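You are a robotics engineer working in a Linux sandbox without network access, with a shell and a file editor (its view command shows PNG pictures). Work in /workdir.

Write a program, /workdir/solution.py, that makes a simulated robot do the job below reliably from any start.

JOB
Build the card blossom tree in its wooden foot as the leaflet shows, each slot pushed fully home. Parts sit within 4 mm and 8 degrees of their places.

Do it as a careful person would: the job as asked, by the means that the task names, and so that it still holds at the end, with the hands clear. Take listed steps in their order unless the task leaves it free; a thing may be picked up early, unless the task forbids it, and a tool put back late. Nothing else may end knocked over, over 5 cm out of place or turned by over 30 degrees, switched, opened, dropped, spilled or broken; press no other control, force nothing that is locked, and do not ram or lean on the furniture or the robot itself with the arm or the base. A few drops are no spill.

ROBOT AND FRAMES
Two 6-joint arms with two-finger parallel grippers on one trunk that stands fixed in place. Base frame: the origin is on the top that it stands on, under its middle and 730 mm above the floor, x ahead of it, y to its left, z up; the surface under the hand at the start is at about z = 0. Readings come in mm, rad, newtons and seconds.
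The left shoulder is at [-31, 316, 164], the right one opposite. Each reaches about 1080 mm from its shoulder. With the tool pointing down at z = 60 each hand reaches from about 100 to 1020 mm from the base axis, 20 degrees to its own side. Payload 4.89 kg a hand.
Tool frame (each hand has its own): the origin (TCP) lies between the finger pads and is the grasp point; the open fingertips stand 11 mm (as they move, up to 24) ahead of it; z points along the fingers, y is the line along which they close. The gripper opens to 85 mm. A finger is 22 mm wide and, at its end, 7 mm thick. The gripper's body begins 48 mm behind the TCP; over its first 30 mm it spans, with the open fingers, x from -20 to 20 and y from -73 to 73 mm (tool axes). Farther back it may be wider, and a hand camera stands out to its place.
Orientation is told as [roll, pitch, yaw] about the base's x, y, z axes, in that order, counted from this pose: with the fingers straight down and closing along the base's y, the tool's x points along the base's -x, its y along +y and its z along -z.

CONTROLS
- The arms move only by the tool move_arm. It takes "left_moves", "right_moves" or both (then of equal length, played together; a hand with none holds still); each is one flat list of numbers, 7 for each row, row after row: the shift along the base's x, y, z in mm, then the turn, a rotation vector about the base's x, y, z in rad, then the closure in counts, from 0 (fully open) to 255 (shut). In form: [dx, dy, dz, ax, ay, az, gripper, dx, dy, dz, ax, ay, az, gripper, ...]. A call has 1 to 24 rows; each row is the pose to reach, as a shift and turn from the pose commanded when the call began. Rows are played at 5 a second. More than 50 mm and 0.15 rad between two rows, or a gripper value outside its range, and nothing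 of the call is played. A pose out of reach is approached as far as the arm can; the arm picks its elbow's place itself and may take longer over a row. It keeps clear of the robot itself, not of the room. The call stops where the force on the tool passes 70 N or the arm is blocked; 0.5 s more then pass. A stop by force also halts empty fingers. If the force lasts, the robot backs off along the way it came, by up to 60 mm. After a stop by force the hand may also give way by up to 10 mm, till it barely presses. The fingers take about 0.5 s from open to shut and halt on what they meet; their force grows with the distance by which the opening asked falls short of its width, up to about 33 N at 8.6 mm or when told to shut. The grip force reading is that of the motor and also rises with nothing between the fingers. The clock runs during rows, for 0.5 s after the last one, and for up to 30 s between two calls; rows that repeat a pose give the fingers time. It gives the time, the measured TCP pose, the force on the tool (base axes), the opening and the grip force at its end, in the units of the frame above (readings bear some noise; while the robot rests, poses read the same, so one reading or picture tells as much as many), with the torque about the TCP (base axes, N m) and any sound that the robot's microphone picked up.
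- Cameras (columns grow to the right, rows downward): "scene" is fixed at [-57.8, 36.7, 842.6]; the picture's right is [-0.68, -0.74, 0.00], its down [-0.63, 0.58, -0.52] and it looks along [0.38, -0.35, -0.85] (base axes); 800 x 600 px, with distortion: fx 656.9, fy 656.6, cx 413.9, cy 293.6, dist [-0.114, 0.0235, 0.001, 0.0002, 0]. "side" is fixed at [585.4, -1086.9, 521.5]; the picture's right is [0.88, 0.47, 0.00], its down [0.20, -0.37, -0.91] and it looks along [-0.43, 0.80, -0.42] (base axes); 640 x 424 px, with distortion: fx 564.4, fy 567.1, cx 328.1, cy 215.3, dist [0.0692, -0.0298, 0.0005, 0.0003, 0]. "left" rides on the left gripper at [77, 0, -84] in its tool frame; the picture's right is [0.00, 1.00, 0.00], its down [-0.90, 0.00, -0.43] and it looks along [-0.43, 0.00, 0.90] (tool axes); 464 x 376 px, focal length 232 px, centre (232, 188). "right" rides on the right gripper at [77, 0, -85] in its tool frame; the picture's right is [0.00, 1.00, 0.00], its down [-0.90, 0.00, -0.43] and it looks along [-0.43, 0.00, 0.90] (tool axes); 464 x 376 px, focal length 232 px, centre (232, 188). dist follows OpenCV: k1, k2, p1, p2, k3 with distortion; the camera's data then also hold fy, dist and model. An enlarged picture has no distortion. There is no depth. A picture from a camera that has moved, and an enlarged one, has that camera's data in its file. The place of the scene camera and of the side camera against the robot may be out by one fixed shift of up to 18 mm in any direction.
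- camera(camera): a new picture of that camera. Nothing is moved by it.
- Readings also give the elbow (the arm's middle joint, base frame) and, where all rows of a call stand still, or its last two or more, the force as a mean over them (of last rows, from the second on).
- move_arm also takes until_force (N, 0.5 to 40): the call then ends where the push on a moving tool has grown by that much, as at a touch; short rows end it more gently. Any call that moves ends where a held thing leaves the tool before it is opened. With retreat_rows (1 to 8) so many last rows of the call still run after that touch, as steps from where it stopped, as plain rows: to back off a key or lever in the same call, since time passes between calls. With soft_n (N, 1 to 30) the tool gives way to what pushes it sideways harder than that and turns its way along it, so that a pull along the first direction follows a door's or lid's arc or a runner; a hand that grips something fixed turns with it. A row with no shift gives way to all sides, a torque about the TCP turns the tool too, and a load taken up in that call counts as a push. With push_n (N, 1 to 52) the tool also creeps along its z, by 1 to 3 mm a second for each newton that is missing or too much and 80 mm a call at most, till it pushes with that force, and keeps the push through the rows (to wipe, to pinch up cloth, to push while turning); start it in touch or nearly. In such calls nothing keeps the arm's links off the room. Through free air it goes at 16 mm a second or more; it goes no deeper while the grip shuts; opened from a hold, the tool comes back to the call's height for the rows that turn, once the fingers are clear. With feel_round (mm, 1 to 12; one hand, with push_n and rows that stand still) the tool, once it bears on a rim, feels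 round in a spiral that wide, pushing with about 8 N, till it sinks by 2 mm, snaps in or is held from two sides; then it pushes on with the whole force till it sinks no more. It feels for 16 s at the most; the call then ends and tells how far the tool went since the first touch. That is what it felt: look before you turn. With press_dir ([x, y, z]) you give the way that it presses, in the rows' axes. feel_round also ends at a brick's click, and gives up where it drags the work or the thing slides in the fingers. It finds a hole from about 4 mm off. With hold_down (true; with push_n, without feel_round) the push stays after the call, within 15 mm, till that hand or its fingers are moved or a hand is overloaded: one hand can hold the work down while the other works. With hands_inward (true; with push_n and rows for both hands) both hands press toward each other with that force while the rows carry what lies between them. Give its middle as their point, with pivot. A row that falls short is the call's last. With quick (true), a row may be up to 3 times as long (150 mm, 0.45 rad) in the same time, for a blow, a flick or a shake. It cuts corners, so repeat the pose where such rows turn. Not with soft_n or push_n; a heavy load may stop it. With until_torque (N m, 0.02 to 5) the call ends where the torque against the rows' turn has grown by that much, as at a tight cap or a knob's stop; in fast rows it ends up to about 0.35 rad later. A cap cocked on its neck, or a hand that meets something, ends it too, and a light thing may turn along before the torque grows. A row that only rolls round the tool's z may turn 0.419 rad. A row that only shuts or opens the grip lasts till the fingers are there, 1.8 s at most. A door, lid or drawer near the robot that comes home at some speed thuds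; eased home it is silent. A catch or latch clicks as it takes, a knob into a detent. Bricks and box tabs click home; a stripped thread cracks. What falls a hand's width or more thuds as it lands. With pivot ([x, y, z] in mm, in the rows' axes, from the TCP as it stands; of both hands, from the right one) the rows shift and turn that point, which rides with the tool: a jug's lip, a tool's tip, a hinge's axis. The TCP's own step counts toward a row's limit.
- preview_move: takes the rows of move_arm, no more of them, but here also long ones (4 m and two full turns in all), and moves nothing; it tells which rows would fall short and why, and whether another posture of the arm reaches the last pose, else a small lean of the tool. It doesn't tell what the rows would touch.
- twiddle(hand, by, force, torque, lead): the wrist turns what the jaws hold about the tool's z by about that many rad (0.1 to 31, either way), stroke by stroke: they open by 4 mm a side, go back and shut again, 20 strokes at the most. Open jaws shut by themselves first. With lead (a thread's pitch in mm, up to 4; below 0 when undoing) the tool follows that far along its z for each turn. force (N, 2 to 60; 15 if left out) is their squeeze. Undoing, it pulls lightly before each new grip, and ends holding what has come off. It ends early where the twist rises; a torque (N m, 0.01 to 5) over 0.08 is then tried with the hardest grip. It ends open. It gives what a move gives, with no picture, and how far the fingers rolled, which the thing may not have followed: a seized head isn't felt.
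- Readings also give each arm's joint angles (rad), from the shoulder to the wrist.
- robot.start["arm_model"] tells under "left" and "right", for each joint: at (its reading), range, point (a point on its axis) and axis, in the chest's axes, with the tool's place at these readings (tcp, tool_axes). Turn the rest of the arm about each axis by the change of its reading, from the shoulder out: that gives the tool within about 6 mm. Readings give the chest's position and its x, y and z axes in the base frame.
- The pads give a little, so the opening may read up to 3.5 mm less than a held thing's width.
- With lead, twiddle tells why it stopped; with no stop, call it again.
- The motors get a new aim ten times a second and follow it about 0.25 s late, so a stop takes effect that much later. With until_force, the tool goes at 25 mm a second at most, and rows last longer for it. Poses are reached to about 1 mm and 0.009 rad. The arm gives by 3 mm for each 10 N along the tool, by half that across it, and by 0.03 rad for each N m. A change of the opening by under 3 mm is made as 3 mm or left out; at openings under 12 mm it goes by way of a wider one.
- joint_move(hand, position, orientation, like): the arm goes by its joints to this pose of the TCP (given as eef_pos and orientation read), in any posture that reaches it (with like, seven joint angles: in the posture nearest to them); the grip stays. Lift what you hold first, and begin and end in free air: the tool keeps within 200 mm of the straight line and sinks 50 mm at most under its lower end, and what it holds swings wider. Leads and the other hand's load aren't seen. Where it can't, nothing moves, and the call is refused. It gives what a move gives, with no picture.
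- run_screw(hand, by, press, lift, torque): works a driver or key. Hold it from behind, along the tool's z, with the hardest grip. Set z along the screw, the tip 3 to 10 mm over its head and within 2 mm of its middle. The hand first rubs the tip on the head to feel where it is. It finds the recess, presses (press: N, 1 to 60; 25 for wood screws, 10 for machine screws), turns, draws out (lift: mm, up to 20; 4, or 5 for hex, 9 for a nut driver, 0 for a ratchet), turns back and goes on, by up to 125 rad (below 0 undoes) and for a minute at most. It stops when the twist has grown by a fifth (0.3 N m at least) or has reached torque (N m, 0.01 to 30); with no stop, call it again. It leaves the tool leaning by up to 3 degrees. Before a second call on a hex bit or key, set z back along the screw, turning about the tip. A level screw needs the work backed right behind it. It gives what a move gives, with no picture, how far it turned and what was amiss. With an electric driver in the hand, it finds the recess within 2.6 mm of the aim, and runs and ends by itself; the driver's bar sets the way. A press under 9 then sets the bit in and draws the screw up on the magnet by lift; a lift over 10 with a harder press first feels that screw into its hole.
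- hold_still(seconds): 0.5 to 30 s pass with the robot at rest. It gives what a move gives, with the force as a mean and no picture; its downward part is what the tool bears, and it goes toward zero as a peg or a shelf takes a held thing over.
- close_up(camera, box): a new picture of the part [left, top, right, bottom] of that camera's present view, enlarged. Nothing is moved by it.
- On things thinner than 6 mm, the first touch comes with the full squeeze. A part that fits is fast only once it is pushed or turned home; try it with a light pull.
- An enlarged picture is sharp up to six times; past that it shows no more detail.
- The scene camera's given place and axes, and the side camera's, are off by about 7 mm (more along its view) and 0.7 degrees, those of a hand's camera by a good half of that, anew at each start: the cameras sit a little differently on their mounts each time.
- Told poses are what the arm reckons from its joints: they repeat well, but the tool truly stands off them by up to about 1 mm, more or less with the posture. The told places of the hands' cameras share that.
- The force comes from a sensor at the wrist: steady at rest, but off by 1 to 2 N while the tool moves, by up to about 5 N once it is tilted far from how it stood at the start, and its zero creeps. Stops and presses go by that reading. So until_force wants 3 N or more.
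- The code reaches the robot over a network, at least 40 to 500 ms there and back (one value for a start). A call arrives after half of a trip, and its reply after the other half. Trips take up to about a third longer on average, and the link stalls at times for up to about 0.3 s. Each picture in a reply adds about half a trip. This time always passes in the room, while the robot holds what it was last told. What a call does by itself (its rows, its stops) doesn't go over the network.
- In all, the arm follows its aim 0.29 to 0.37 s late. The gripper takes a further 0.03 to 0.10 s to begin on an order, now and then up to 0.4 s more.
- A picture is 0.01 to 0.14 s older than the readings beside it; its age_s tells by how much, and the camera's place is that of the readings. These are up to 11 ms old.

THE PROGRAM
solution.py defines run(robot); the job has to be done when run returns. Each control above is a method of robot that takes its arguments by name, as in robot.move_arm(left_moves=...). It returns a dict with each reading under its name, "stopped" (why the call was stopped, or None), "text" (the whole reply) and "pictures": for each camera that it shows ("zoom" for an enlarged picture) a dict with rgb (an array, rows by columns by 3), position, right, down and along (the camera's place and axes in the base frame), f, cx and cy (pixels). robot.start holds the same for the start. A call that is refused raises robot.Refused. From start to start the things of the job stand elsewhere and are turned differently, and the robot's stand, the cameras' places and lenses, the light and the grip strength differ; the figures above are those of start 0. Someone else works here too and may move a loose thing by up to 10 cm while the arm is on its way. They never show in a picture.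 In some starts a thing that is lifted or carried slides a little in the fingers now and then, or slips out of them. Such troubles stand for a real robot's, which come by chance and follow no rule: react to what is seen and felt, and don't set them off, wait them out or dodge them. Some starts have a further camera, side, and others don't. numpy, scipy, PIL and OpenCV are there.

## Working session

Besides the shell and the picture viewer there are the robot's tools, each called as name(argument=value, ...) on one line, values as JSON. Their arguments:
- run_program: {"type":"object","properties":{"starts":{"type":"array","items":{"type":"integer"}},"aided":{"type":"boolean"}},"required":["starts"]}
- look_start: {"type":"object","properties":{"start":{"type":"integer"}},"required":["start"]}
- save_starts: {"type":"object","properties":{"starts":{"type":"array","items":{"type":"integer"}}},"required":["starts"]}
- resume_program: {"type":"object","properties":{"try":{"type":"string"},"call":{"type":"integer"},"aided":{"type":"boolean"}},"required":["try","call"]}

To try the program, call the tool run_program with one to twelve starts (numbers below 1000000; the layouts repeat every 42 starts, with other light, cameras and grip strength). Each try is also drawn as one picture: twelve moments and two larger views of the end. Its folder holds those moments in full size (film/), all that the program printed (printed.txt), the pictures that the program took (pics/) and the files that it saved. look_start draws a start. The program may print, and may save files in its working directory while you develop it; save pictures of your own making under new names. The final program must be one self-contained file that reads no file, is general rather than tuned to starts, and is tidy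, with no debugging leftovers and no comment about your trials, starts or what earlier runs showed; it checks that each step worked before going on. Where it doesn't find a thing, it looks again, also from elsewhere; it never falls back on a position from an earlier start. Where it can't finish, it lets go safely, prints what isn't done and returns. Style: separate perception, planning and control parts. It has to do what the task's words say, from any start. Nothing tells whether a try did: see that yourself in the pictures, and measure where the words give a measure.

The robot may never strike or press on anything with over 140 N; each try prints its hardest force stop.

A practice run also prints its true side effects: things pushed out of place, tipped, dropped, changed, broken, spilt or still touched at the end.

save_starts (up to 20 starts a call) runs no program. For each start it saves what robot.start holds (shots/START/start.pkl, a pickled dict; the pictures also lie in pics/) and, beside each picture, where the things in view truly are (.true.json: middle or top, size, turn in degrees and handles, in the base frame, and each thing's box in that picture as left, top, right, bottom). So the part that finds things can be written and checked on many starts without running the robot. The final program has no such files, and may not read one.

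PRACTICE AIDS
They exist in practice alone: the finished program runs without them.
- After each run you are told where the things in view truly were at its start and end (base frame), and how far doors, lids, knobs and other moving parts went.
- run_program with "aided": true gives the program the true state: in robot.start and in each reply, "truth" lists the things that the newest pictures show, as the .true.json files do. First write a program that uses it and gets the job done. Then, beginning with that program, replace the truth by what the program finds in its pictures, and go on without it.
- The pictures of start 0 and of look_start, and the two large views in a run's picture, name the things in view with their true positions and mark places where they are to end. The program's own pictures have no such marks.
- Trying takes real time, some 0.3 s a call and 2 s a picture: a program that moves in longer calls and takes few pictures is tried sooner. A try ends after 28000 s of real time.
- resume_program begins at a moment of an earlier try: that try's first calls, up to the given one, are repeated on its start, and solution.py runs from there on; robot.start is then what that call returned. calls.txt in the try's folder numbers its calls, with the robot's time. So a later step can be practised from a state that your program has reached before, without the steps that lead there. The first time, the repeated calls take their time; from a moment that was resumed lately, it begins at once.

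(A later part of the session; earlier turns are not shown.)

```bash
cd /workdir && cat dev/src/10_geometry.py dev/src/20_kit.py dev/src/30_robot.py
```

```text
"""Builds the card blossom tree with two arms.

The parts are found with the hand cameras, every motion is checked against a model of
the robot and the table, and every step is verified before the next one begins.
Lengths are in mm and angles in rad; poses are 4 x 4 matrices in the base frame.
"""
import functools
import itertools
from dataclasses import dataclass, replace

import cv2
import numpy as np
from scipy.sparse.csgraph import dijkstra
from scipy.spatial.transform import Rotation

HANDS = ("left", "right")
OTHER = {"left": "right", "right": "left"}
UP = np.array([0.0, 0.0, 1.0])


class Trouble(Exception):
    """A step did not work out as planned."""


# ======================================================================================
# Geometry
# ======================================================================================

def pose(position=(0, 0, 0), turn=(0, 0, 0)):
    """Pose from a position and a rotation vector."""
    result = np.eye(4)
    result[:3, :3] = Rotation.from_rotvec(turn).as_matrix()
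    result[:3, 3] = position
    return result


def level_pose(x, y, yaw, z=0.0):
    return pose((x, y, z), (0, 0, yaw))


def inverse(frame):
    result = np.eye(4)
    result[:3, :3] = frame[:3, :3].T
    result[:3, 3] = -frame[:3, :3].T @ frame[:3, 3]
    return result


def apply(frame, points):
    return np.asarray(points, float) @ frame[:3, :3].T + frame[:3, 3]


def shifted(frame, shifts):
    """A pose moved along the base's axes; several shifts give several poses."""
    result = np.tile(frame, np.shape(shifts)[:-1] + (1, 1))
    result[..., :3, 3] += shifts
    return result


def yaw_of(frame):
    return np.arctan2(frame[1, 0], frame[0, 0])


def turn_between(a, b):
    """Rotation vector about the base's axes that takes pose a to pose b."""
    return Rotation.from_matrix(b[:3, :3] @ a[:3, :3].T).as_rotvec()


def gap(a, b):
    """Distance and angle between two poses."""
    return np.linalg.norm(a[:3, 3] - b[:3, 3]), np.linalg.norm(turn_between(a, b))


def blend(a, b, share):
    result = pose(a[:3, 3] + share * (b[:3, 3] - a[:3, 3]), share * turn_between(a, b))
    result[:3, :3] = result[:3, :3] @ a[:3, :3]
    return result


def wrap(angle, period=2 * np.pi):
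    return (angle + period / 2) % period - period / 2


def unit(vectors):
    return vectors / np.maximum(np.linalg.norm(vectors, axis=-1, keepdims=True), 1e-9)


def sample_outline(corners, step, trim=0.0):
    """Points along a counter-clockwise polygon, and their outward normals."""
    points, normals = [], []
    for a, b in zip(corners, np.roll(corners, -1, axis=0)):
        length = np.linalg.norm(b - a)
        if length < 2 * trim + 0.5:
            continue
        along = (b - a) / length
        count = max(1, round((length - 2 * trim) / step))
        for offset in trim + (np.arange(count) + 0.5) / count * (length - 2 * trim):
            points.append(a + offset * along)
            normals.append((along[1], -along[0]))
    return np.array(points), np.array(normals)


# ======================================================================================
# The kit
# ======================================================================================

CARD_THICKNESS = 3.0
DISC_RADIUS = 25.0
DISC_SLOT_DEPTH = 13.0
TIP_SLOT_DEPTH = 12.0
FOOT_SLOT_FLOOR = 12.0
STAND_SLOT_FLOOR = 10.0
STAND_OFFSETS = (-35.3, 35.3)
RACK_PITCH = 38.0
RACK_DISC_HEIGHT = 35.0


class Box:
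    """A block that stands on the origin of its frame."""

    def __init__(self, length, width, height):
        self.half = np.array([length, width, height]) / 2
        self.centre = np.array([0, 0, height / 2])
        self.radius = np.linalg.norm(self.half)
        corners = np.array([(1, -1), (1, 1), (-1, 1), (-1, -1)]) * self.half[:2]
        self.top = np.c_[corners, np.full(4, height)]

    def distance(self, points):
        excess = np.abs(points - self.centre) - self.half
        return np.linalg.norm(np.maximum(excess, 0), axis=-1) + np.minimum(excess.max(-1), 0)


class Plate:
    """An outline in the x-z plane of its frame, extruded along y."""

    BORDER = 80

    def __init__(self, outline, thickness=CARD_THICKNESS):
        self.outline = np.array(outline, float)
        self.half_thickness = thickness / 2
        low, high = self.outline.min(0), self.outline.max(0)
        middle = (low + high) / 2
        self.centre = np.array([middle[0], 0, middle[1]])
        self.radius = np.hypot(np.linalg.norm(self.outline - middle, axis=1).max(), thickness / 2)
        self.origin = np.floor(low) - self.BORDER
        size = np.ceil(high - low).astype(int) + 2 * self.BORDER
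        inside = np.zeros(size[::-1], np.uint8)
        cv2.fillPoly(inside, [np.round((self.outline - self.origin) * 16).astype(np.int32)], 1, shift=4)
        self.field = (cv2.distanceTransform(1 - inside, cv2.DIST_L2, 5)
                      - cv2.distanceTransform(inside, cv2.DIST_L2, 5))

    def outline_distance(self, flat_points):
        """Signed distance from the outline, below zero inside."""
        cells = np.round(flat_points - self.origin).astype(int)
        inner = np.clip(cells, 0, np.array(self.field.shape[::-1]) - 1)
        return self.field[inner[..., 1], inner[..., 0]] + np.abs(cells - inner).max(-1)

    def distance(self, points):
        flat = self.outline_distance(points[..., ::2])
        across = np.abs(points[..., 1]) - self.half_thickness
        return np.hypot(np.maximum(flat, 0), np.maximum(across, 0)) + np.minimum(np.maximum(flat, across), 0)

    def spheres(self):
        """Small spheres (x, y, z, radius) along the outline, for a plate that is carried."""
        flat, _ = sample_outline(self.outline, 14.0, trim=2.0)
        return np.c_[flat[:, 0], np.zeros(len(flat)), flat[:, 1], np.full(len(flat), 2.0)]


def mirrored(half):
    return half + [(-x, z) for x, z in reversed(half)]


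def tip_notch(x, top):
    """A chamfered slot in a top edge, passed from right to left."""
    floor = top - TIP_SLOT_DEPTH
    return [(x + 3.5, top), (x + 1.7, top - 4), (x + 1.7, floor),
            (x - 1.7, floor), (x - 1.7, top - 4), (x - 3.5, top)]


def disc_outline():
    mouth = np.arcsin(3.5 / DISC_RADIUS)
    rim = [(DISC_RADIUS * np.sin(a), -DISC_RADIUS * np.cos(a)) for a in np.linspace(mouth, np.pi - 0.06, 24)]
    return mirrored([(1.7, DISC_SLOT_DEPTH - DISC_RADIUS), (1.7, 4 - DISC_RADIUS)] + rim)


BRANCHES = ([(33.5, 0), (35, 3), (35, 22), (22, 40), (19, 58), (58, 71.5), (100, 88.5), (118, 105), (118, 125)]
            + tip_notch(105, 125)
            + [(92, 125), (89, 111), (55, 94), (20, 84.5), (20, 97.5), (50, 118.5), (68, 141), (68, 165)]
            + tip_notch(55, 165) + [(42, 165), (40, 143.5), (16, 124.5)])
SHAPES = {
    "short": Plate(mirrored(BRANCHES + [(15, 130), (3.5, 130), (1.7, 126), (1.7, 65.3)])),
    "tall": Plate(mirrored([(1.7, 65.3), (1.7, 4), (3.5, 0)] + BRANCHES + [(13, 150), (13, 205)]
                           + tip_notch(0, 205)[:3])),
    "disc": Plate(disc_outline()),
    "foot": Box(120, 120, 32),
    "stand": Box(90, 106, 30),
    "rack5": Box(65, 188, 24),
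    "rack4": Box(65, 150, 24),
    "leaflet": Plate([(-97, 0), (97, 0), (70, 265), (62, 265)], thickness=420),
}
CARDS = ("short", "tall")
RACKS = {"rack5": 5, "rack4": 4}


@dataclass(frozen=True)
class Tip:
    """A slotted branch tip: its card, its place on that card and the colour that it takes."""
    card: str
    x: float
    top: float
    colour: str

    def seat(self):
        """Pose of the seated disc in the card's frame."""
        height = self.top - TIP_SLOT_DEPTH + DISC_RADIUS - DISC_SLOT_DEPTH
        return level_pose(self.x, 0, np.pi / 2, height)


TIPS = ([Tip(card, x, 125, "pink") for card in CARDS for x in (105, -105)]
        + [Tip(card, x, 165, "white") for card in CARDS for x in (55, -55)]
        + [Tip("tall", 0, 205, "yellow")])


def rack_seat(rack, index):
    """Pose of a disc in the frame of its rack."""
    return pose((0, (index - (RACKS[rack] - 1) / 2) * RACK_PITCH, RACK_DISC_HEIGHT))


def stand_seat(index):
    return pose((0, STAND_OFFSETS[index], STAND_SLOT_FLOOR))


def foot_seat(quarter):
    """Pose of a card in the foot's frame, for each of the four ways to put it in."""
    return level_pose(0, 0, quarter * np.pi / 2, FOOT_SLOT_FLOOR)


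# ======================================================================================
# Model of the robot
# ======================================================================================

ARM_BASE = np.array([60.0, -420.0, 0.0])
SHOULDER_HEIGHT, UPPER_ARM, FOREARM = 164.0, 425.0, 392.0
WRIST_SIDEWAYS, WRIST_FORWARD, TOOL_LENGTH = 134.0, 100.0, 242.0
JOINT_LOW = np.array([-2.9, -1.55, 0.22, -1.05, 0.35, -2.98])
JOINT_HIGH = np.array([2.9, 1.85, 2.78, 4.65, 2.79, 2.98])
LEAST_WRIST_REACH = 75.0
FINGERTIP = 24.0
TOOL_DOWN = np.diag([-1.0, 1.0, -1.0, 1.0])
CAMERA_MOUNT = np.array([[0, -0.902, -0.4317, 77], [1, 0, 0, 0], [0, -0.4317, 0.902, -84.5], [0, 0, 0, 1]])
CAMERA_FOCAL, CAMERA_SIZE = 232.0, np.array([464, 376])
REST = np.array([2.1, -0.3, 0.9, 0.6, np.pi / 2, 0.0])
MIRROR = {"right": np.array([1.0, 1.0, 1.0]), "left": np.array([1.0, -1.0, 1.0])}


def arm_points(joints):
    """Joint centres and axes of the right arm; the left arm is its mirror image."""
    q = np.atleast_2d(joints).T[:, :, None]
    zero = np.zeros_like(q[0])
    ahead = np.concatenate([np.cos(q[0]), np.sin(q[0]), zero], axis=1)
    side = np.concatenate([-np.sin(q[0]), np.cos(q[0]), zero], axis=1)

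    def leaning(angle):
        return np.sin(angle) * ahead + np.cos(angle) * UP

    pitch = q[1] + q[2] - q[3]
    shoulder = ARM_BASE + SHOULDER_HEIGHT * UP + 0 * ahead
    elbow = shoulder + UPPER_ARM * leaning(q[1])
    wrist = elbow + FOREARM * leaning(q[1] + q[2])
    forward = leaning(pitch + np.pi / 2)
    tool_z = np.cos(q[4]) * side - np.sin(q[4]) * leaning(pitch)
    tool_x = -np.cos(q[5]) * forward - np.sin(q[5]) * np.cross(tool_z, forward)
    return shoulder, elbow, wrist, side, forward, tool_x, tool_z


def forward_kinematics(hand, joints):
    """Tool poses (n, 4, 4) for joint angles (n, 6)."""
    _, _, wrist, side, forward, tool_x, tool_z = arm_points(joints)
    tool = np.tile(np.eye(4), (len(wrist), 1, 1))
    tool[:, :3, 0] = tool_x * MIRROR[hand]
    tool[:, :3, 2] = tool_z * MIRROR[hand]
    tool[:, :3, 1] = np.cross(tool[:, :3, 2], tool[:, :3, 0])
    tool[:, :3, 3] = (wrist + WRIST_SIDEWAYS * side + WRIST_FORWARD * forward + TOOL_LENGTH * tool_z) * MIRROR[hand]
    return tool


def inverse_kinematics(hand, tools):
    """Joint angles (n, 6) in the posture that the arms start in, and which poses are in reach."""
    tools = np.reshape(tools, (-1, 4, 4))
    tool_x, tool_z, tcp = (tools[:, :3, column] * MIRROR[hand] for column in (0, 2, 3))
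    centre = tcp - TOOL_LENGTH * tool_z - ARM_BASE - SHOULDER_HEIGHT * UP
    distance = np.maximum(np.hypot(centre[:, 0], centre[:, 1]), WRIST_SIDEWAYS)
    heading = wrap(np.arctan2(centre[:, 1], centre[:, 0]) - np.arcsin(WRIST_SIDEWAYS / distance))
    ahead = np.c_[np.cos(heading), np.sin(heading), 0 * heading]
    side = np.cross(UP, ahead)
    forward = unit(np.cross(tool_z, side))
    pitch = np.arctan2(-forward[:, 2], (forward * ahead).sum(1))
    wrist = centre - WRIST_FORWARD * forward
    reach, height = (wrist * ahead).sum(1), wrist[:, 2]
    bend = np.arccos(np.clip((reach ** 2 + height ** 2 - UPPER_ARM ** 2 - FOREARM ** 2)
                             / (2 * UPPER_ARM * FOREARM), -1, 1))
    lean = np.arctan2(reach, height) - np.arctan2(FOREARM * np.sin(bend), UPPER_ARM + FOREARM * np.cos(bend))
    joints = np.c_[heading, lean, bend, wrap(lean + bend - pitch - 1.8) + 1.8,
                   np.arccos(np.clip((tool_z * side).sum(1), -1, 1)),
                   np.arctan2(-(tool_x * np.cross(tool_z, forward)).sum(1), -(tool_x * forward).sum(1))]
    return joints, well_posed(joints)


def well_posed(joints):
    """Which joint angles lie within their ranges and clear of singular postures."""
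    lean, bend, wrist = joints[:, 1], joints[:, 2], joints[:, 3]
    reach = (UPPER_ARM * np.sin(lean) + FOREARM * np.sin(lean + bend)
             + WRIST_FORWARD * np.cos(lean + bend - wrist))
    return ((joints >= JOINT_LOW) & (joints <= JOINT_HIGH)).all(1) & (reach >= LEAST_WRIST_REACH)


def sphere_chain(start, end, radius, count):
    """Spheres (..., count, 4) that cover a capsule."""
    start, end = np.asarray(start, float), np.asarray(end, float)
    centres = start[..., None, :] + np.linspace(0, 1, count)[:, None] * (end - start)[..., None, :]
    return np.concatenate([centres, np.full(centres.shape[:-1] + (1,), float(radius))], axis=-1)


def link_spheres(hand, joints):
    """Spheres (n, m, 4) around an arm, from the shoulder to the flange."""
    shoulder, elbow, wrist, side, forward, _, tool_z = arm_points(joints)
    knee = wrist + WRIST_SIDEWAYS * side
    neck = knee + WRIST_FORWARD * forward
    spheres = np.concatenate([
        sphere_chain(shoulder + 38 * side, shoulder + 158 * side, 62, 4),
        sphere_chain(shoulder + 138 * side, elbow + 138 * side, 54, 12),
        sphere_chain(elbow + 27 * side, elbow + 147 * side, 60, 4),
        sphere_chain(elbow + 7 * side, wrist + 7 * side, 44, 12),
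        sphere_chain(wrist - 6 * side, knee, 43, 5),
        sphere_chain(knee - 20 * forward, neck, 43, 4),
        sphere_chain(neck - 20 * tool_z, neck + 85 * tool_z, 43, 4)], axis=1)
    spheres[..., :3] *= MIRROR[hand]
    return spheres


SHOULDER_SPHERES, UPPER_SPHERES, WRIST_SPHERES = slice(0, 4), slice(0, 16), slice(32, None)


def hand_spheres(opening):
    """Spheres (x, y, z, radius) around the gripper and its camera, in the tool frame."""
    share, half = opening / 85, opening / 2
    back = -13 * share ** 2
    finger = [(x, half + 6, z + back, 6.5) for x in (-5, 5) for z in (18, 8, -2, -12)]
    finger += [(0, half + 11, 6 + back, 6), (0, half + 14, -24 + back, 13), (0, 33 + 27 * share, -42, 13),
               (0, 45 + 17 * share, -56, 11), (0, 54.5 + 8 * share, -70 - 12 * share, 10),
               (0, 18, -66, 19), (0, 30, -92, 22), (-40, 9, -94, 21), (-40, 9, -114, 21)]
    body = [(0, 0, -105, 38), (0, 0, -130, 40), (82, 0, -101, 23), (52, 0, -116, 14)]
    return np.array(finger + [(x, -y, z, r) for x, y, z, r in finger] + body, float)


def fixed_spheres(hand):
    """Spheres around an arm's pedestal."""
    spheres = np.concatenate([sphere_chain(ARM_BASE, ARM_BASE + 20 * UP, 76, 2),
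                              sphere_chain(ARM_BASE + 60 * UP, ARM_BASE + 183 * UP, 62, 4)])
    spheres[:, :3] *= MIRROR[hand]
    return spheres


MAST_SPHERES = np.concatenate([sphere_chain((0, 0, 10), (0, 0, 40), 58, 2),
                               sphere_chain((-75, 0, 105), (0, 0, 90), 42, 3),
                               sphere_chain((15, -15, 103), (67, -15, 103), 17, 4),
                               sphere_chain((15, 15, 103), (67, 15, 103), 17, 4),
                               sphere_chain((-15, 0, 130), (-170, 0, 900), 30, 24),
                               sphere_chain((-170, 0, 940), (-130, 0, 1000), 75, 2)])
```

```bash
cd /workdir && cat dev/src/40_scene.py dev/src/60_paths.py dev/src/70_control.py
```

```text
# ======================================================================================
# What the program knows about the table, and how much room that leaves
# ======================================================================================

WALL_X = 700.0
CLUTTER_HEIGHT = 146.0
UNSEEN_HEIGHT = 270.0
FAR = 60.0
ROOTS = ("foot", "stand", "rack5", "rack4", "leaflet")


@dataclass(frozen=True)
class Thing:
    kind: str
    pose: np.ndarray
    on: str = None
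    colour: str = None

    @property
    def shape(self):
        return SHAPES[self.kind]


@dataclass(frozen=True)
class ArmState:
    """Joints and opening of an arm; what it holds, and that part's pose in the tool frame."""
    joints: np.ndarray
    opening: float = 85.0
    part: str = None
    hold: np.ndarray = None


def sphere_gaps(a, b):
    """For each sphere of a (n, m, 4), the gap to the nearest sphere of b ((n,) k, 4)."""
    centres = np.swapaxes(b[..., :3], -1, -2)
    squares = (a[..., :3] ** 2).sum(-1)[..., None] + (centres ** 2).sum(-2)[..., None, :] - 2 * a[..., :3] @ centres
    return (np.sqrt(np.maximum(squares, 0)) - b[..., None, :, 3]).min(-1) - a[..., 3]


def placed_spheres(tools, spheres):
    centres = spheres[:, :3] @ np.swapaxes(tools[:, :3, :3], 1, 2) + tools[:, None, :3, 3]
    return np.concatenate([centres, np.broadcast_to(spheres[:, 3:], centres.shape[:2] + (1,))], axis=-1)


@dataclass(frozen=True, eq=False)
class Scene:
    """Things by name, the state of both arms, and whether all things on the table have been found.

    Changes give a new scene, so plans can look ahead.
    """
    things: dict
    arms: dict
    known: bool = True

    def with_thing(self, name, thing):
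        return replace(self, things={**self.things, name: thing})

    def with_arm(self, hand, **changes):
        return replace(self, arms={**self.arms, hand: replace(self.arms[hand], **changes)})

    def moved(self, name, new_pose):
        """The scene with a thing at a new pose; all that rests on it goes along."""
        change = new_pose @ inverse(self.things[name].pose)
        scene = self.with_thing(name, replace(self.things[name], pose=new_pose))
        for other, thing in self.things.items():
            if thing.on == name:
                scene = scene.moved(other, change @ thing.pose)
        return scene

    def without(self, name):
        return replace(self, things={key: thing for key, thing in self.things.items() if key != name})

    def taken(self, hand, name, hold):
        scene = self.with_thing(name, replace(self.things[name], on=hand))
        return scene.with_arm(hand, part=name, hold=hold, opening=CARD_THICKNESS)

    def seated(self, name, on, seat):
        """The scene with a part let go in a seat, which is a pose in the frame of what it rests on."""
        thing = self.things[name]
        scene = self.with_thing(name, replace(thing, pose=self.things[on].pose @ seat, on=on))
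        return scene.with_arm(thing.on, part=None, hold=None) if thing.on in HANDS else scene

    def root(self, name):
        """The thing on the table that carries this one."""
        on = self.things[name].on
        return self.root(on) if on in self.things else name

    def group(self, name):
        """A thing on the table and all that it carries."""
        return [other for other in self.things if self.root(other) == name]

    def tool(self, hand):
        return forward_kinematics(hand, self.arms[hand].joints)[0]

    def pose_of(self, name):
        thing = self.things[name]
        return self.tool(thing.on) @ self.arms[thing.on].hold if thing.on in HANDS else thing.pose

    def arm_spheres(self, hand):
        """Spheres around an arm and its gripper as they stand."""
        arm = self.arms[hand]
        return np.concatenate([link_spheres(hand, arm.joints)[0],
                               placed_spheres(self.tool(hand)[None], hand_spheres(arm.opening))[0]])

    def room_gaps(self, spheres):
        """Gaps to the table, the wall, and the space beside the racks where other things stand."""
        x, y, z, radius = np.moveaxis(spheres, -1, 0)
        gaps = np.minimum(z, WALL_X - x)
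        if not self.known:
            near_base = np.hypot(x - ARM_BASE[0], np.abs(y) + ARM_BASE[1]) < 270
            gaps = np.minimum(gaps, z - np.where(near_base, 0, UNSEEN_HEIGHT))
        racks = [apply(self.things[rack].pose, SHAPES[rack].top)[:, 1].max() for rack in RACKS if rack in self.things]
        if racks:
            beside = np.maximum(max(racks) + 15 - y, 300 - x)
            gaps = np.minimum(gaps, np.maximum(beside, z - CLUTTER_HEIGHT))
        behind = np.maximum(np.maximum(470 + 0.6 * z - x, z - 270), -y)
        return np.minimum(gaps, behind) - radius

    def thing_gaps(self, spheres, skip=()):
        gaps = np.full(spheres.shape[:-1], FAR)
        for name, thing in self.things.items():
            if name in skip:
                continue
            frame, shape = self.pose_of(name), thing.shape
            offsets = spheres[..., :3] - apply(frame, shape.centre)
            near = (offsets ** 2).sum(-1) < (shape.radius + spheres[..., 3] + FAR) ** 2
            if near.any():
                local = offsets[near] @ frame[:3, :3] + shape.centre
                gaps[near] = np.minimum(gaps[near], shape.distance(local) - spheres[near][:, 3])
        return gaps

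    def clearances(self, hand, joints, touching=(), alone=False):
        """Smallest gaps of an arm's links, its gripper and its load, for each row of joints.

        The load may touch the things named in touching. With alone, the other arm is
        taken to be out of the way.
        """
        arm, other = self.arms[hand], self.arms[OTHER[hand]]
        joints = np.atleast_2d(joints)
        tools = forward_kinematics(hand, joints)
        links = link_spheres(hand, joints)
        gripper = placed_spheres(tools, hand_spheres(arm.opening))
        skip = {arm.part, other.part} if alone else {arm.part}
        robot = [MAST_SPHERES, fixed_spheres(OTHER[hand])] + ([] if alone else [self.arm_spheres(OTHER[hand])])
        robot = np.concatenate(robot)
        trunk = np.concatenate([np.broadcast_to(fixed_spheres(hand), (len(joints), 6, 4)), links], axis=1)

        def outside(spheres, ignored):
            return np.minimum(np.minimum(self.thing_gaps(spheres, ignored), self.room_gaps(spheres)),
                              sphere_gaps(spheres, robot)).min(1)

        link_gaps = np.minimum(outside(links, skip), sphere_gaps(links[:, 37:], trunk[:, :22]).min(1) + 8)
        gripper_gaps = np.minimum(outside(gripper, skip), sphere_gaps(gripper, trunk[:, :41]).min(1))
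        load_gaps = np.full(len(joints), FAR)
        if arm.part:
            outline = self.things[arm.part].shape.spheres()
            load = placed_spheres(tools @ arm.hold, outline)
            load_gaps = np.minimum(outside(load, skip | set(touching)), sphere_gaps(load, trunk[:, :45]).min(1))
        return link_gaps, gripper_gaps, load_gaps


# ======================================================================================
# Planning: paths through free air
# ======================================================================================

TRAVEL_ROOM = 22.0
ROWS_PER_CALL = 23
JOINT_LEVERS = np.array([600.0, 700.0, 600.0, 400.0, 300.0, 150.0])


def joint_distance(a, b):
    """Roughly how far the hand travels between two sets of joint angles."""
    return np.linalg.norm((a - b) * JOINT_LEVERS, axis=-1)


def joint_line(a, b, step):
    return np.linspace(a, b, int(joint_distance(a, b) / step) + 2)


def held_parts(scene):
    return [arm.part for arm in scene.arms.values() if arm.part]


def shoulder_gaps(scene, hand, headings):
    """Gaps between the things on the table and the shoulder of an upright arm that swings round."""
    joints = np.c_[headings, np.tile(REST[1:], (len(headings), 1))]
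    return scene.thing_gaps(link_spheres(hand, joints)[:, UPPER_SPHERES], held_parts(scene)).min(1)


def find_route(scene, hand, goal):
    """Joint angles of the corners of a free path to the goal, or None."""
    start = scene.arms[hand].joints
    ends = np.array([start, goal])
    end_tools = forward_kinematics(hand, ends)
    end_gaps = np.array(scene.clearances(hand, ends)) - 1
    if end_gaps[:, 1].min() < 0:
        return None
    end_gaps[0] = np.minimum(end_gaps[0], shoulder_gaps(scene, hand, np.linspace(*ends[:, 0], 60)).min() - 1)
    least_heading = JOINT_LOW[0] if scene.known else ends[:, 0].min() - 0.01

    def free(joints):
        """The room asked for grows from what there is at both ends to TRAVEL_ROOM."""
        tcp = forward_kinematics(hand, joints)[:, None, :3, 3]
        growth = np.array([0, 0.06, 0.06])[:, None, None] * np.linalg.norm(tcp - end_tools[:, :3, 3], axis=-1)
        wanted = np.minimum((end_gaps[:, None, :] + growth).min(-1), TRAVEL_ROOM)
        roomy = (np.array(scene.clearances(hand, joints)) >= wanted).all(0)
        return roomy & well_posed(joints) & (joints[:, 0] >= least_heading)

    raised = [shifted(tool, np.outer((50, 120, 220, 350), UP)) for tool in end_tools]
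    raised, reached = inverse_kinematics(hand, np.concatenate(raised))
    drawn_in = [np.r_[end[0], REST[1:5], end[5]] for end in ends]
    helpers = np.concatenate([raised[reached], drawn_in])
    random = np.random.default_rng(0)
    nodes, verdicts = ends, {}
    for spread in (0.15, 0.3, 0.5, 0.7):
        nodes = np.concatenate([nodes, helpers[free(helpers)]])
        route = shortest_route(nodes, verdicts, lambda a, b: free(joint_line(a, b, 14.0)).all())
        if route is not None:
            return route
        helpers = nodes[random.integers(len(nodes), size=30)] + random.normal(0, spread, (30, 6))
    return None


def shortest_route(nodes, verdicts, passable):
    """Shortest way from node 0 to node 1. Only edges of promising routes are checked."""
    lengths = joint_distance(nodes[:, None], nodes) + 100
    for _ in range(150):
        for (a, b), verdict in verdicts.items():
            if not verdict:
                lengths[a, b] = lengths[b, a] = np.inf
        distances, previous = dijkstra(lengths, indices=1, return_predecessors=True)
        if np.isinf(distances[0]):
            return None
        route = [0]
        while route[-1] != 1:
            route.append(previous[route[-1]])
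        for edge in zip(route, route[1:]):
            if edge not in verdicts:
                verdicts[edge] = passable(nodes[edge[0]], nodes[edge[1]])
            if not verdicts[edge]:
                break
        else:
            return nodes[route]
    return None


def route_legs(scene, hand, route):
    """A route as legs of tool poses at even times: slower where it is tight, and eased at both ends."""
    for a, b in zip(route, route[1:]):
        joints = joint_line(a, b, 10.0)
        tools = forward_kinematics(hand, joints)
        stride = np.clip(1.6 * np.min(scene.clearances(hand, joints)[1:], axis=0), 18, 46)[1:]
        shifts, turns = np.array([gap(*pair) for pair in zip(tools, tools[1:])]).T
        swings = np.abs(joints[1] - joints[0]).max()
        times = np.r_[0, np.cumsum(np.maximum(np.maximum(shifts / stride, turns / 0.125), swings / 0.15))]
        legs = int(times[-1] / (ROWS_PER_CALL - 3)) + 1
        count = int(times[-1] / legs) + 3
        speeds = np.minimum(1, 0.36 * np.minimum(np.arange(count) + 1, count - np.arange(count)))
        for leg in range(legs):
            moments = (leg + np.cumsum(speeds) / speeds.sum()) * times[-1] / legs
            shares = np.interp(moments, times, np.linspace(0, 1, len(times)))
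            yield forward_kinematics(hand, a + np.outer(shares, b - a))


def viewing_tool(target, distance, azimuth, slope):
    """Tool pose whose camera looks at the target along an azimuth; slope is its angle from straight down."""
    camera = level_pose(target[0], target[1], azimuth, target[2]) @ pose(turn=(0, -slope, 0))
    camera = camera @ np.array([[0, 1, 0, 0], [1, 0, 0, 0], [0, 0, -1, distance], [0, 0, 0, 1]])
    return camera @ inverse(CAMERA_MOUNT)


def reachable(scene, hand, tool, room=TRAVEL_ROOM):
    """Whether a hand can stand at this pose with room around it."""
    heading = lowest_heading(scene, hand) if scene.known else scene.arms[hand].joints[0]
    gaps = passage([scene], hand, [tool], heading)
    return gaps.size > 0 and gaps[1:].min() >= room


# ======================================================================================
# Control
# ======================================================================================

FULL_OPENING = 85.0
LEAST_HELD_WIDTH = 1.0


class Lost(Trouble):
    """The part is no longer between the fingers."""


class Arms:
    """Moves the arms and grippers, and keeps the latest readings."""

    def __init__(self, robot):
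        self.robot = robot
        self.reading = robot.start
        self.closure = dict.fromkeys(HANDS, 0)
        self.holding = dict.fromkeys(HANDS, False)

    def tool(self, hand):
        turn = Rotation.from_euler("xyz", self.reading[f"{hand}_orientation"]).as_rotvec()
        return pose(self.reading[f"{hand}_eef_pos"], turn) @ TOOL_DOWN

    def joints(self, hand):
        return inverse_kinematics(hand, self.tool(hand))[0][0]

    def force(self, hand):
        return np.array(self.reading[f"{hand}_contact_force"], float)

    def width(self, hand):
        return self.reading[f"{hand}_width"]

    def play(self, hand, tools, until_force=None):
        """Moves the tool through these poses in one call. Tells whether it ended early at a touch."""
        origin = self.tool(hand)
        rows = [np.r_[tool[:3, 3] - origin[:3, 3], turn_between(origin, tool), self.closure[hand]] for tool in tools]
        guard = {"until_force": until_force} if until_force else {}
        try:
            self.reading = self.robot.move_arm(**{f"{hand}_moves": np.ravel(rows).tolist()}, **guard)
        except self.robot.Refused as refusal:
            raise Trouble(f"a move was refused: {refusal}")
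        if self.holding[hand] and self.width(hand) < LEAST_HELD_WIDTH:
            self.holding[hand] = False
            raise Lost(f"the part slipped out of the {hand} hand")
        stopped = self.reading["stopped"]
        if stopped and guard and "as much as was asked" in stopped:
            return True
        if stopped:
            raise Trouble(f"the {hand} arm was stopped: {stopped}")
        if gap(self.tool(hand), tools[-1])[0] > 20:
            raise Trouble(f"the {hand} arm fell short of its aim")
        return False

    def slide(self, hand, target, stride=12.0, until_force=None):
        """Moves the tool in a straight line. Tells whether it ended early at a touch."""
        origin = self.tool(hand)
        distance, angle = gap(origin, target)
        count = int(max(distance / stride, angle / 0.06)) + 1
        tools = [blend(origin, target, (row + 1) / count) for row in range(count)]
        return any(self.play(hand, tools[first:first + ROWS_PER_CALL], until_force)
                   for first in range(0, count, ROWS_PER_CALL))

    def settle(self, hand, target):
        """Brings the tool to a pose close by, as exactly as the readings tell."""
        for _ in range(3):
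            distance, angle = gap(self.tool(hand), target)
            if distance < 0.25 and angle < 0.002:
                return
            self.slide(hand, target, stride=6.0)

    def open(self, hand, opening):
        self.holding[hand] = False
        closure = round(255 * (1 - opening / FULL_OPENING))
        if closure != self.closure[hand]:
            self.closure[hand] = closure
            self.play(hand, [self.tool(hand)] * 2)

    def grip(self, hand):
        """Shuts the fingers. Tells whether they hold something as thick as a card."""
        self.open(hand, 0.0)
        self.holding[hand] = LEAST_HELD_WIDTH < self.width(hand) < CARD_THICKNESS + 1.5
        return self.holding[hand]
```

```bash
cd /workdir && cat dev/src/65_job_plan.py
```

```text
# ======================================================================================
# Planning: which hand takes which part, and how
# ======================================================================================

WORK_OPENING = 17.0
PUSH_OPENING = 52.0
LEAST_ROOM = np.array([8.0, 2.0, 2.0])
GOOD_ROOM = np.array([22.0, 6.5, 8.0])
HOVER_ROOM = 18.0
PUSH_LEAD = 8.0
FOOT_SHIFTS = (22.0, 33.0, 43.0, 65.0, 90.0)
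DRAG_SHIFT = 40.0
SHIFT_COST = 10.0
WAITING_COST = 4.0


@dataclass(frozen=True, eq=False)
class Grasp:
    """The tool's pose in the frame of a part, and how awkward that is."""
    tool: np.ndarray
    cost: float


@dataclass(frozen=True)
class Pick:
    hand: str
    part: str
    grasp: Grasp


@dataclass(frozen=True)
class Place:
    hand: str
    part: str
    on: str
    seat: np.ndarray


@dataclass(frozen=True)
class PushFoot:
    """Shifts the foot with the spread fingertips; tool and shift are in the foot's frame."""
    hand: str
    tool: np.ndarray
    shift: np.ndarray


@dataclass(frozen=True)
class Drag:
    """Shifts the stand or a rack by a part that sits in it; the shift is in the frame of the stand or rack."""
    hand: str
    part: str
    grasp: Grasp
    shift: np.ndarray


def grasps_round(spots, steepest):
    """Grasps that lean in a part's plane. A spot is (x, z, how far the fingertips pass it, cost)."""
    grasps = []
    for x, z, depth, cost in spots:
        for lean, roll in itertools.product(range(-steepest, steepest + 1, 15), (0, np.pi)):
            frame = pose((x, 0, z), (0, np.radians(lean), 0)) @ TOOL_DOWN
            grasps.append(Grasp(frame @ pose((0, 0, depth - FINGERTIP), (0, 0, roll)), cost + (lean / 20) ** 2))
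    return sorted(grasps, key=lambda grasp: grasp.cost)


BRANCH_SPOTS = [(55, 153, 12, 6), (-55, 153, 12, 6), (105, 113, 12, 14), (-105, 113, 12, 14)]
GRASPS = {"short": grasps_round([(0, 118, 12, 0)] + BRANCH_SPOTS, 60),
          "tall": grasps_round([(0, 193, 12, 0)] + BRANCH_SPOTS, 60),
          "disc": grasps_round([(0, 0, -5, 0)], 60)}


@functools.lru_cache(maxsize=None)
def lowest_heading(scene, hand):
    """How far an arm can swing outward from rest before its shoulder meets something."""
    headings = np.linspace(REST[0], JOINT_LOW[0], 120)
    blocked = shoulder_gaps(scene, hand, headings) < LEAST_ROOM[0]
    return headings[np.argmax(blocked)] if blocked.any() else JOINT_LOW[0]


def cost_of(option):
    return option[0]


def passage(scenes, hand, tools, heading, touching=()):
    """Gaps (3, n) in all these scenes along a line of tool poses, as far as the arm can follow it."""
    joints, reached = inverse_kinematics(hand, tools)
    reached &= joints[:, 0] > heading
    reached[1:] &= np.abs(np.diff(joints, axis=0)).max(1) < 0.3
    joints = joints[np.logical_and.accumulate(reached)]
    gaps = np.full((3, len(joints)), FAR)
    for scene in scenes:
        if len(joints):
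            gaps = np.minimum(gaps, scene.clearances(hand, joints, touching, alone=True))
        roomy = np.logical_and.accumulate((gaps >= LEAST_ROOM[:, None]).all(0))
        joints, gaps = joints[roomy], gaps[:, roomy]
    return gaps


def tightness(gaps):
    return 6 * (np.maximum(1 - gaps.min(1) / GOOD_ROOM, 0) ** 2).sum()


def in_view(tools, point):
    """From which tool poses a point lies well within the picture of the hand's camera."""
    cameras = tools @ CAMERA_MOUNT
    local = ((point - cameras[:, :3, 3])[:, None, :] @ cameras[:, :3, :3])[:, 0]
    return (np.abs(local[:, :2]) * CAMERA_FOCAL < 0.42 * CAMERA_SIZE * local[:, 2:]).all(1)


def crosses_short_card(thing):
    return thing.kind == "tall" and thing.on == "foot"


def freeing_rise(thing):
    """The lift that takes a seated part well clear of its seat."""
    return 150.0 if crosses_short_card(thing) else 45.0


@functools.lru_cache(maxsize=None)
def plausible_grasps(scene, hand, name):
    """The grasps with which a hand can stand at a seated part, and can see the seat from above."""
    thing = scene.things[name]
    grasps = GRASPS[thing.kind]
    tools = thing.pose @ np.array([grasp.tool for grasp in grasps])
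    joints, good = inverse_kinematics(hand, tools)
    good &= in_view(tools, thing.pose[:3, 3] - freeing_rise(thing) * UP)
    good &= joints[:, 0] > lowest_heading(scene, hand)
    if good.any():
        gaps = scene.with_arm(hand, opening=WORK_OPENING).clearances(hand, joints[good], alone=True)
        good[good] = (np.array(gaps) >= LEAST_ROOM[:, None]).all(0)
    return set(itertools.compress(grasps, good))


@functools.lru_cache(maxsize=None)
def access(scene, hand, name, grasp):
    """Cost of taking a seated part out, or of putting it in, and the height to hover over its seat."""
    thing = scene.things[name]
    first = round(freeing_rise(thing) / 15)
    rises = 15.0 * np.arange(first + 7)
    tools = shifted(thing.pose @ grasp.tool, np.outer(rises, UP))
    scenes = scene.with_arm(hand, opening=WORK_OPENING), scene.taken(hand, name, inverse(grasp.tool))
    supports = (thing.on, "short") if crosses_short_card(thing) else (thing.on,)
    gaps = passage(scenes, hand, tools, lowest_heading(scene, hand), supports)
    if gaps.shape[1] <= first:
        return np.inf, None
    room = np.minimum(gaps[1:, first:].min(0), HOVER_ROOM)
    hover = first + np.argmax(room > room.max() - 2)
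    return tightness(gaps[:, :hover + 1]), rises[hover]


def best_transfer(source, target, hand, name, limit=np.inf):
    """Cost and grasp for taking a part from its seat in one scene to its seat in another."""
    arm = source.arms[hand]
    if arm.part == name:
        return access(target, hand, name, Grasp(inverse(arm.hold), 0.0))[0], None
    if arm.part or source.things[name].on in HANDS:
        return np.inf, None
    best = None
    for grasp in GRASPS[source.things[name].kind]:
        if grasp.cost >= limit:
            break
        if not all(grasp in plausible_grasps(scene, hand, name) for scene in (source, target)):
            continue
        cost = grasp.cost + access(source, hand, name, grasp)[0]
        if cost < limit:
            cost += access(target, hand, name, grasp)[0]
        if cost < limit:
            limit, best = cost, grasp
    return (limit if best else np.inf), best


def carry(source, target, hand, name, limit=np.inf):
    """Cost and steps for one part, from where it is in one scene to its seat in another."""
    cost, grasp = best_transfer(source, target, hand, name, limit)
    on = target.things[name].on
    place = Place(hand, name, on, inverse(target.things[on].pose) @ target.things[name].pose)
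    return cost, ([Pick(hand, name, grasp), place] if grasp else [place])


def cheapest_carry(source, targets, hands, name, limit=np.inf):
    best = (np.inf, [])
    for hand, target in itertools.product(hands, targets):
        option = carry(source, target, hand, name, min(limit, best[0]))
        if option[0] < best[0]:
            best = option
    return best


def quarter_in_foot(scene, card):
    return round(wrap(yaw_of(scene.things[card].pose) - yaw_of(scene.things["foot"].pose)) / (np.pi / 2))


def plan_cards(scene, quarter, limit):
    """Cost and steps for the cards that are not in the foot yet; quarter tells the short card's slot."""
    if scene.things["tall"].on == "foot":
        return 0.0, []
    started = scene.things["short"].on == "foot"
    halves = [scene] if started else [scene.seated("short", "foot", foot_seat(quarter + turn)) for turn in (0, 2)]
    trees = [halves[0].seated("tall", "foot", foot_seat(quarter + turn)) for turn in (1, 3)]
    if started:
        return cheapest_carry(scene, trees, HANDS, "tall", limit)
    cost, short = cheapest_carry(scene, halves, HANDS, "short", limit)
    more, tall = cheapest_carry(halves[0], trees, HANDS, "tall", limit - cost)
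    best = (cost + more, short + tall)
    if scene.things["tall"].on != "stand":
        return best
    # The short card in the foot can bar the way back to the stand: then both are taken out first.
    no_short, no_tall = scene.without("short"), scene.without("tall")
    halves = [half.without("tall") for half in halves]
    for hand, tall_first in itertools.product(HANDS, (False, True)):
        room = min(limit, best[0]) - WAITING_COST
        cost, tall = cheapest_carry(scene if tall_first else no_short, trees, [hand], "tall", room)
        more, short = cheapest_carry(no_tall if tall_first else scene, halves, [OTHER[hand]], "short", room - cost)
        if cost + more < room:
            picks = tall[:1] + short[:-1] if tall_first else short[:-1] + tall[:1]
            best = (cost + more + WAITING_COST, picks + short[-1:] + tall[-1:])
    return best


def open_tips(scene):
    """The tips without a disc, in the leaflet's order."""
    def filled(tip):
        place = apply(scene.things[tip.card].pose, tip.seat()[:3, 3])
        return any(thing.on == tip.card and np.linalg.norm(thing.pose[:3, 3] - place) < 15
                   for thing in scene.things.values())
    return [tip for tip in TIPS if not filled(tip)]


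def plan_disc(scene, tip):
    """Cost and steps for one tip. Each hand favours the discs on its own side."""
    best = (np.inf, [])
    discs = [name for name, thing in scene.things.items() if thing.colour == tip.colour and thing.on not in CARDS]
    discs = [name for name in discs if name in held_parts(scene)] or discs
    for hand, handicap in zip(HANDS, (0.0, 1.5)):
        for name in sorted(discs, key=lambda name: scene.things[name].pose[1, 3] * MIRROR[hand][1]):
            targets = [scene.seated(name, tip.card, tip.seat() @ level_pose(0, 0, turn)) for turn in (0, np.pi)]
            cost, steps = cheapest_carry(scene, targets, [hand], name, best[0] - handicap - 0.5)
            if cost + handicap < best[0]:
                best = (cost + handicap, steps)
    return best


def after(scene, steps):
    """The scene once these parts are in their seats."""
    for step in steps:
        if isinstance(step, Place):
            scene = scene.seated(step.part, step.on, step.seat)
    return scene


def plan_discs(scene, limit=np.inf):
    """Cost and steps for the open tips. A tip that the others bar is served first among its colour."""
    tips = open_tips(scene)
    for _ in range(4):
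        cost, steps = 0.0, []
        for tip in tips:
            more, disc_steps = plan_disc(after(scene, steps), tip)
            cost, steps = cost + more, steps + disc_steps
            if cost >= limit:
                break
        else:
            return cost, steps
        first = [other.colour for other in tips].index(tip.colour)
        if np.isfinite(cost) or tips[first] == tip:
            break
        tips.insert(first, tips.pop(tips.index(tip)))
    return np.inf, []


def slides_freely(scene, name, shift):
    """Whether a thing on the table can be shifted without meeting another."""
    group, moved = scene.group(name), scene.moved(name, scene.things[name].pose @ pose(shift))
    outline, _ = sample_outline(SHAPES[name].top[:, :2], 12.0)
    parts = [(name, np.c_[outline, np.tile((20.0, 2.0), (len(outline), 1))])]
    parts += [(part, moved.things[part].shape.spheres()) for part in group if part != name]
    spheres = np.concatenate([placed_spheres(moved.things[part].pose[None], local)[0] for part, local in parts])
    robot = np.concatenate([MAST_SPHERES] + [fixed_spheres(hand) for hand in HANDS])
    return min(moved.thing_gaps(spheres, group).min(), sphere_gaps(spheres, robot).min()) > 5


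def push_line(scene, push):
    """Tool poses from over the foot's side, down beside it and on to the end of the push."""
    foot = scene.things["foot"].pose
    way = foot[:3, :3] @ unit(push.shift) * (np.linalg.norm(push.shift) + PUSH_LEAD)
    return shifted(foot @ push.tool, np.array([60 * UP, 0 * UP, way]))


def shift_cost(distance):
    """Things should stay near their places, so a long shift is the last resort."""
    return SHIFT_COST + distance / 10 + 3 * max(distance - 45, 0)


def foot_pushes(scene):
    """For each shift of the foot, the cost and step of the best way to push it, and the scene after it."""
    heading = {hand: lowest_heading(scene, hand) for hand in HANDS if scene.arms[hand].part is None}
    for distance, quarter in itertools.product(FOOT_SHIFTS, range(4)):
        side = level_pose(0, 0, quarter * np.pi / 2)
        shift = side[:3, 0] * distance
        if not slides_freely(scene, "foot", shift):
            continue
        moved = scene.moved("foot", scene.things["foot"].pose @ pose(shift))
        options = []
        for hand, lean, roll in itertools.product(heading, np.radians((0, 15, -15, 30)), (0, np.pi)):
            offset = SHAPES["foot"].half[0] + 11.5 + PUSH_LEAD + max(0, 20 * np.tan(lean))
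            tool = side @ pose((-offset, 0, 14), (0, lean, 0)) @ TOOL_DOWN @ pose((0, 0, -20), (0, 0, roll))
            push = PushFoot(hand, tool, shift)
            high, low, end = push_line(scene, push)
            legs = ((scene, [high, blend(high, low, 0.5), low]),
                    (moved.without("foot"), [low, blend(low, end, 0.5), end, shifted(end, 60 * UP)]))
            gaps = np.hstack([passage([then.with_arm(hand, opening=PUSH_OPENING)], hand, tools, heading[hand])
                              for then, tools in legs])
            if gaps.shape[1] == 7:
                options.append((shift_cost(distance) + 4 * abs(lean) + tightness(gaps), [push], moved))
        if options:
            yield min(options, key=cost_of)


def drags(scene, name, angles):
    """For each direction, the cost and step of the best way to drag a stand or rack, and the scene after it."""
    handles = [part for part, thing in scene.things.items() if thing.on == name and part != "short"]
    for angle in angles:
        shift = DRAG_SHIFT * np.array([np.cos(angle), np.sin(angle), 0])
        if not handles or not slides_freely(scene, name, shift):
            continue
        moved = scene.moved(name, scene.things[name].pose @ pose(shift))
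        leading = max(handles, key=lambda part: scene.things[part].pose[:3, 3] @ scene.things[name].pose[:3, :3] @ shift)
        options = [best_transfer(scene, moved, hand, leading, 6.0) + (hand,) for hand in HANDS]
        cost, grasp, hand = min(options, key=cost_of)
        if grasp:
            yield shift_cost(DRAG_SHIFT) + cost / 2, [Drag(hand, leading, grasp, shift)], moved


def free_rack(scene, rack):
    """Steps after which each disc of a rack can be taken, and the scene after them."""
    def open_to_a_hand(then):
        return all(any(np.isfinite(best_transfer(then, then, hand, disc)[0]) for hand in HANDS)
                   for disc in then.group(rack) if disc != rack)

    if not open_to_a_hand(scene):
        for _, steps, dragged in drags(scene, rack, (np.pi / 2, -np.pi / 2)):
            if open_to_a_hand(dragged):
                return steps, dragged
    return [], scene


def with_cards_in(scene, quarter):
    """The scene as it will be once both cards are in the foot."""
    for turn, card in enumerate(CARDS):
        if scene.things[card].on != "foot":
            scene = scene.seated(card, "foot", foot_seat(quarter + turn))
    return scene


def plan_job(scene, shiftable):
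    """The steps that finish the tree, or None. The things in shiftable are shifted if they stand too tight."""
    best_cost, best_steps, best_scene = 1000.0, None, None
    opening = []
    for rack in sorted(shiftable & set(RACKS)):
        steps, scene = free_rack(scene, rack)
        opening += steps
    quarters = [quarter_in_foot(scene, "short")] if scene.things["short"].on == "foot" else [0, 1]

    def foot_options():
        yield 0.0, [], scene
        if "foot" in shiftable and best_cost > 2 * SHIFT_COST:
            yield from sorted(foot_pushes(scene), key=cost_of)

    def stand_options(pushed, spent):
        yield 0.0, [], pushed
        if "stand" in shiftable and best_cost - spent > 2 * SHIFT_COST:
            yield from drags(pushed, "stand", np.arange(8) * np.pi / 4)

    for push_cost, push, pushed in foot_options():
        for quarter in quarters if push_cost < best_cost else ():
            spent = push_cost + plan_discs(with_cards_in(pushed, quarter), best_cost - push_cost)[0]
            if spent >= best_cost:
                continue
            for drag_cost, drag, dragged in stand_options(pushed, spent):
                card_cost, cards = plan_cards(dragged, quarter, best_cost - spent - drag_cost)
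                if spent + drag_cost + card_cost < best_cost:
                    best_cost, best_steps = spent + drag_cost + card_cost, opening + push + drag + cards
                    best_scene = after(dragged, cards)
    if best_steps is not None:
        best_steps += plan_discs(best_scene)[1]
    for cached in (access, plausible_grasps, lowest_heading):
        cached.cache_clear()
    return best_cost, best_steps
```

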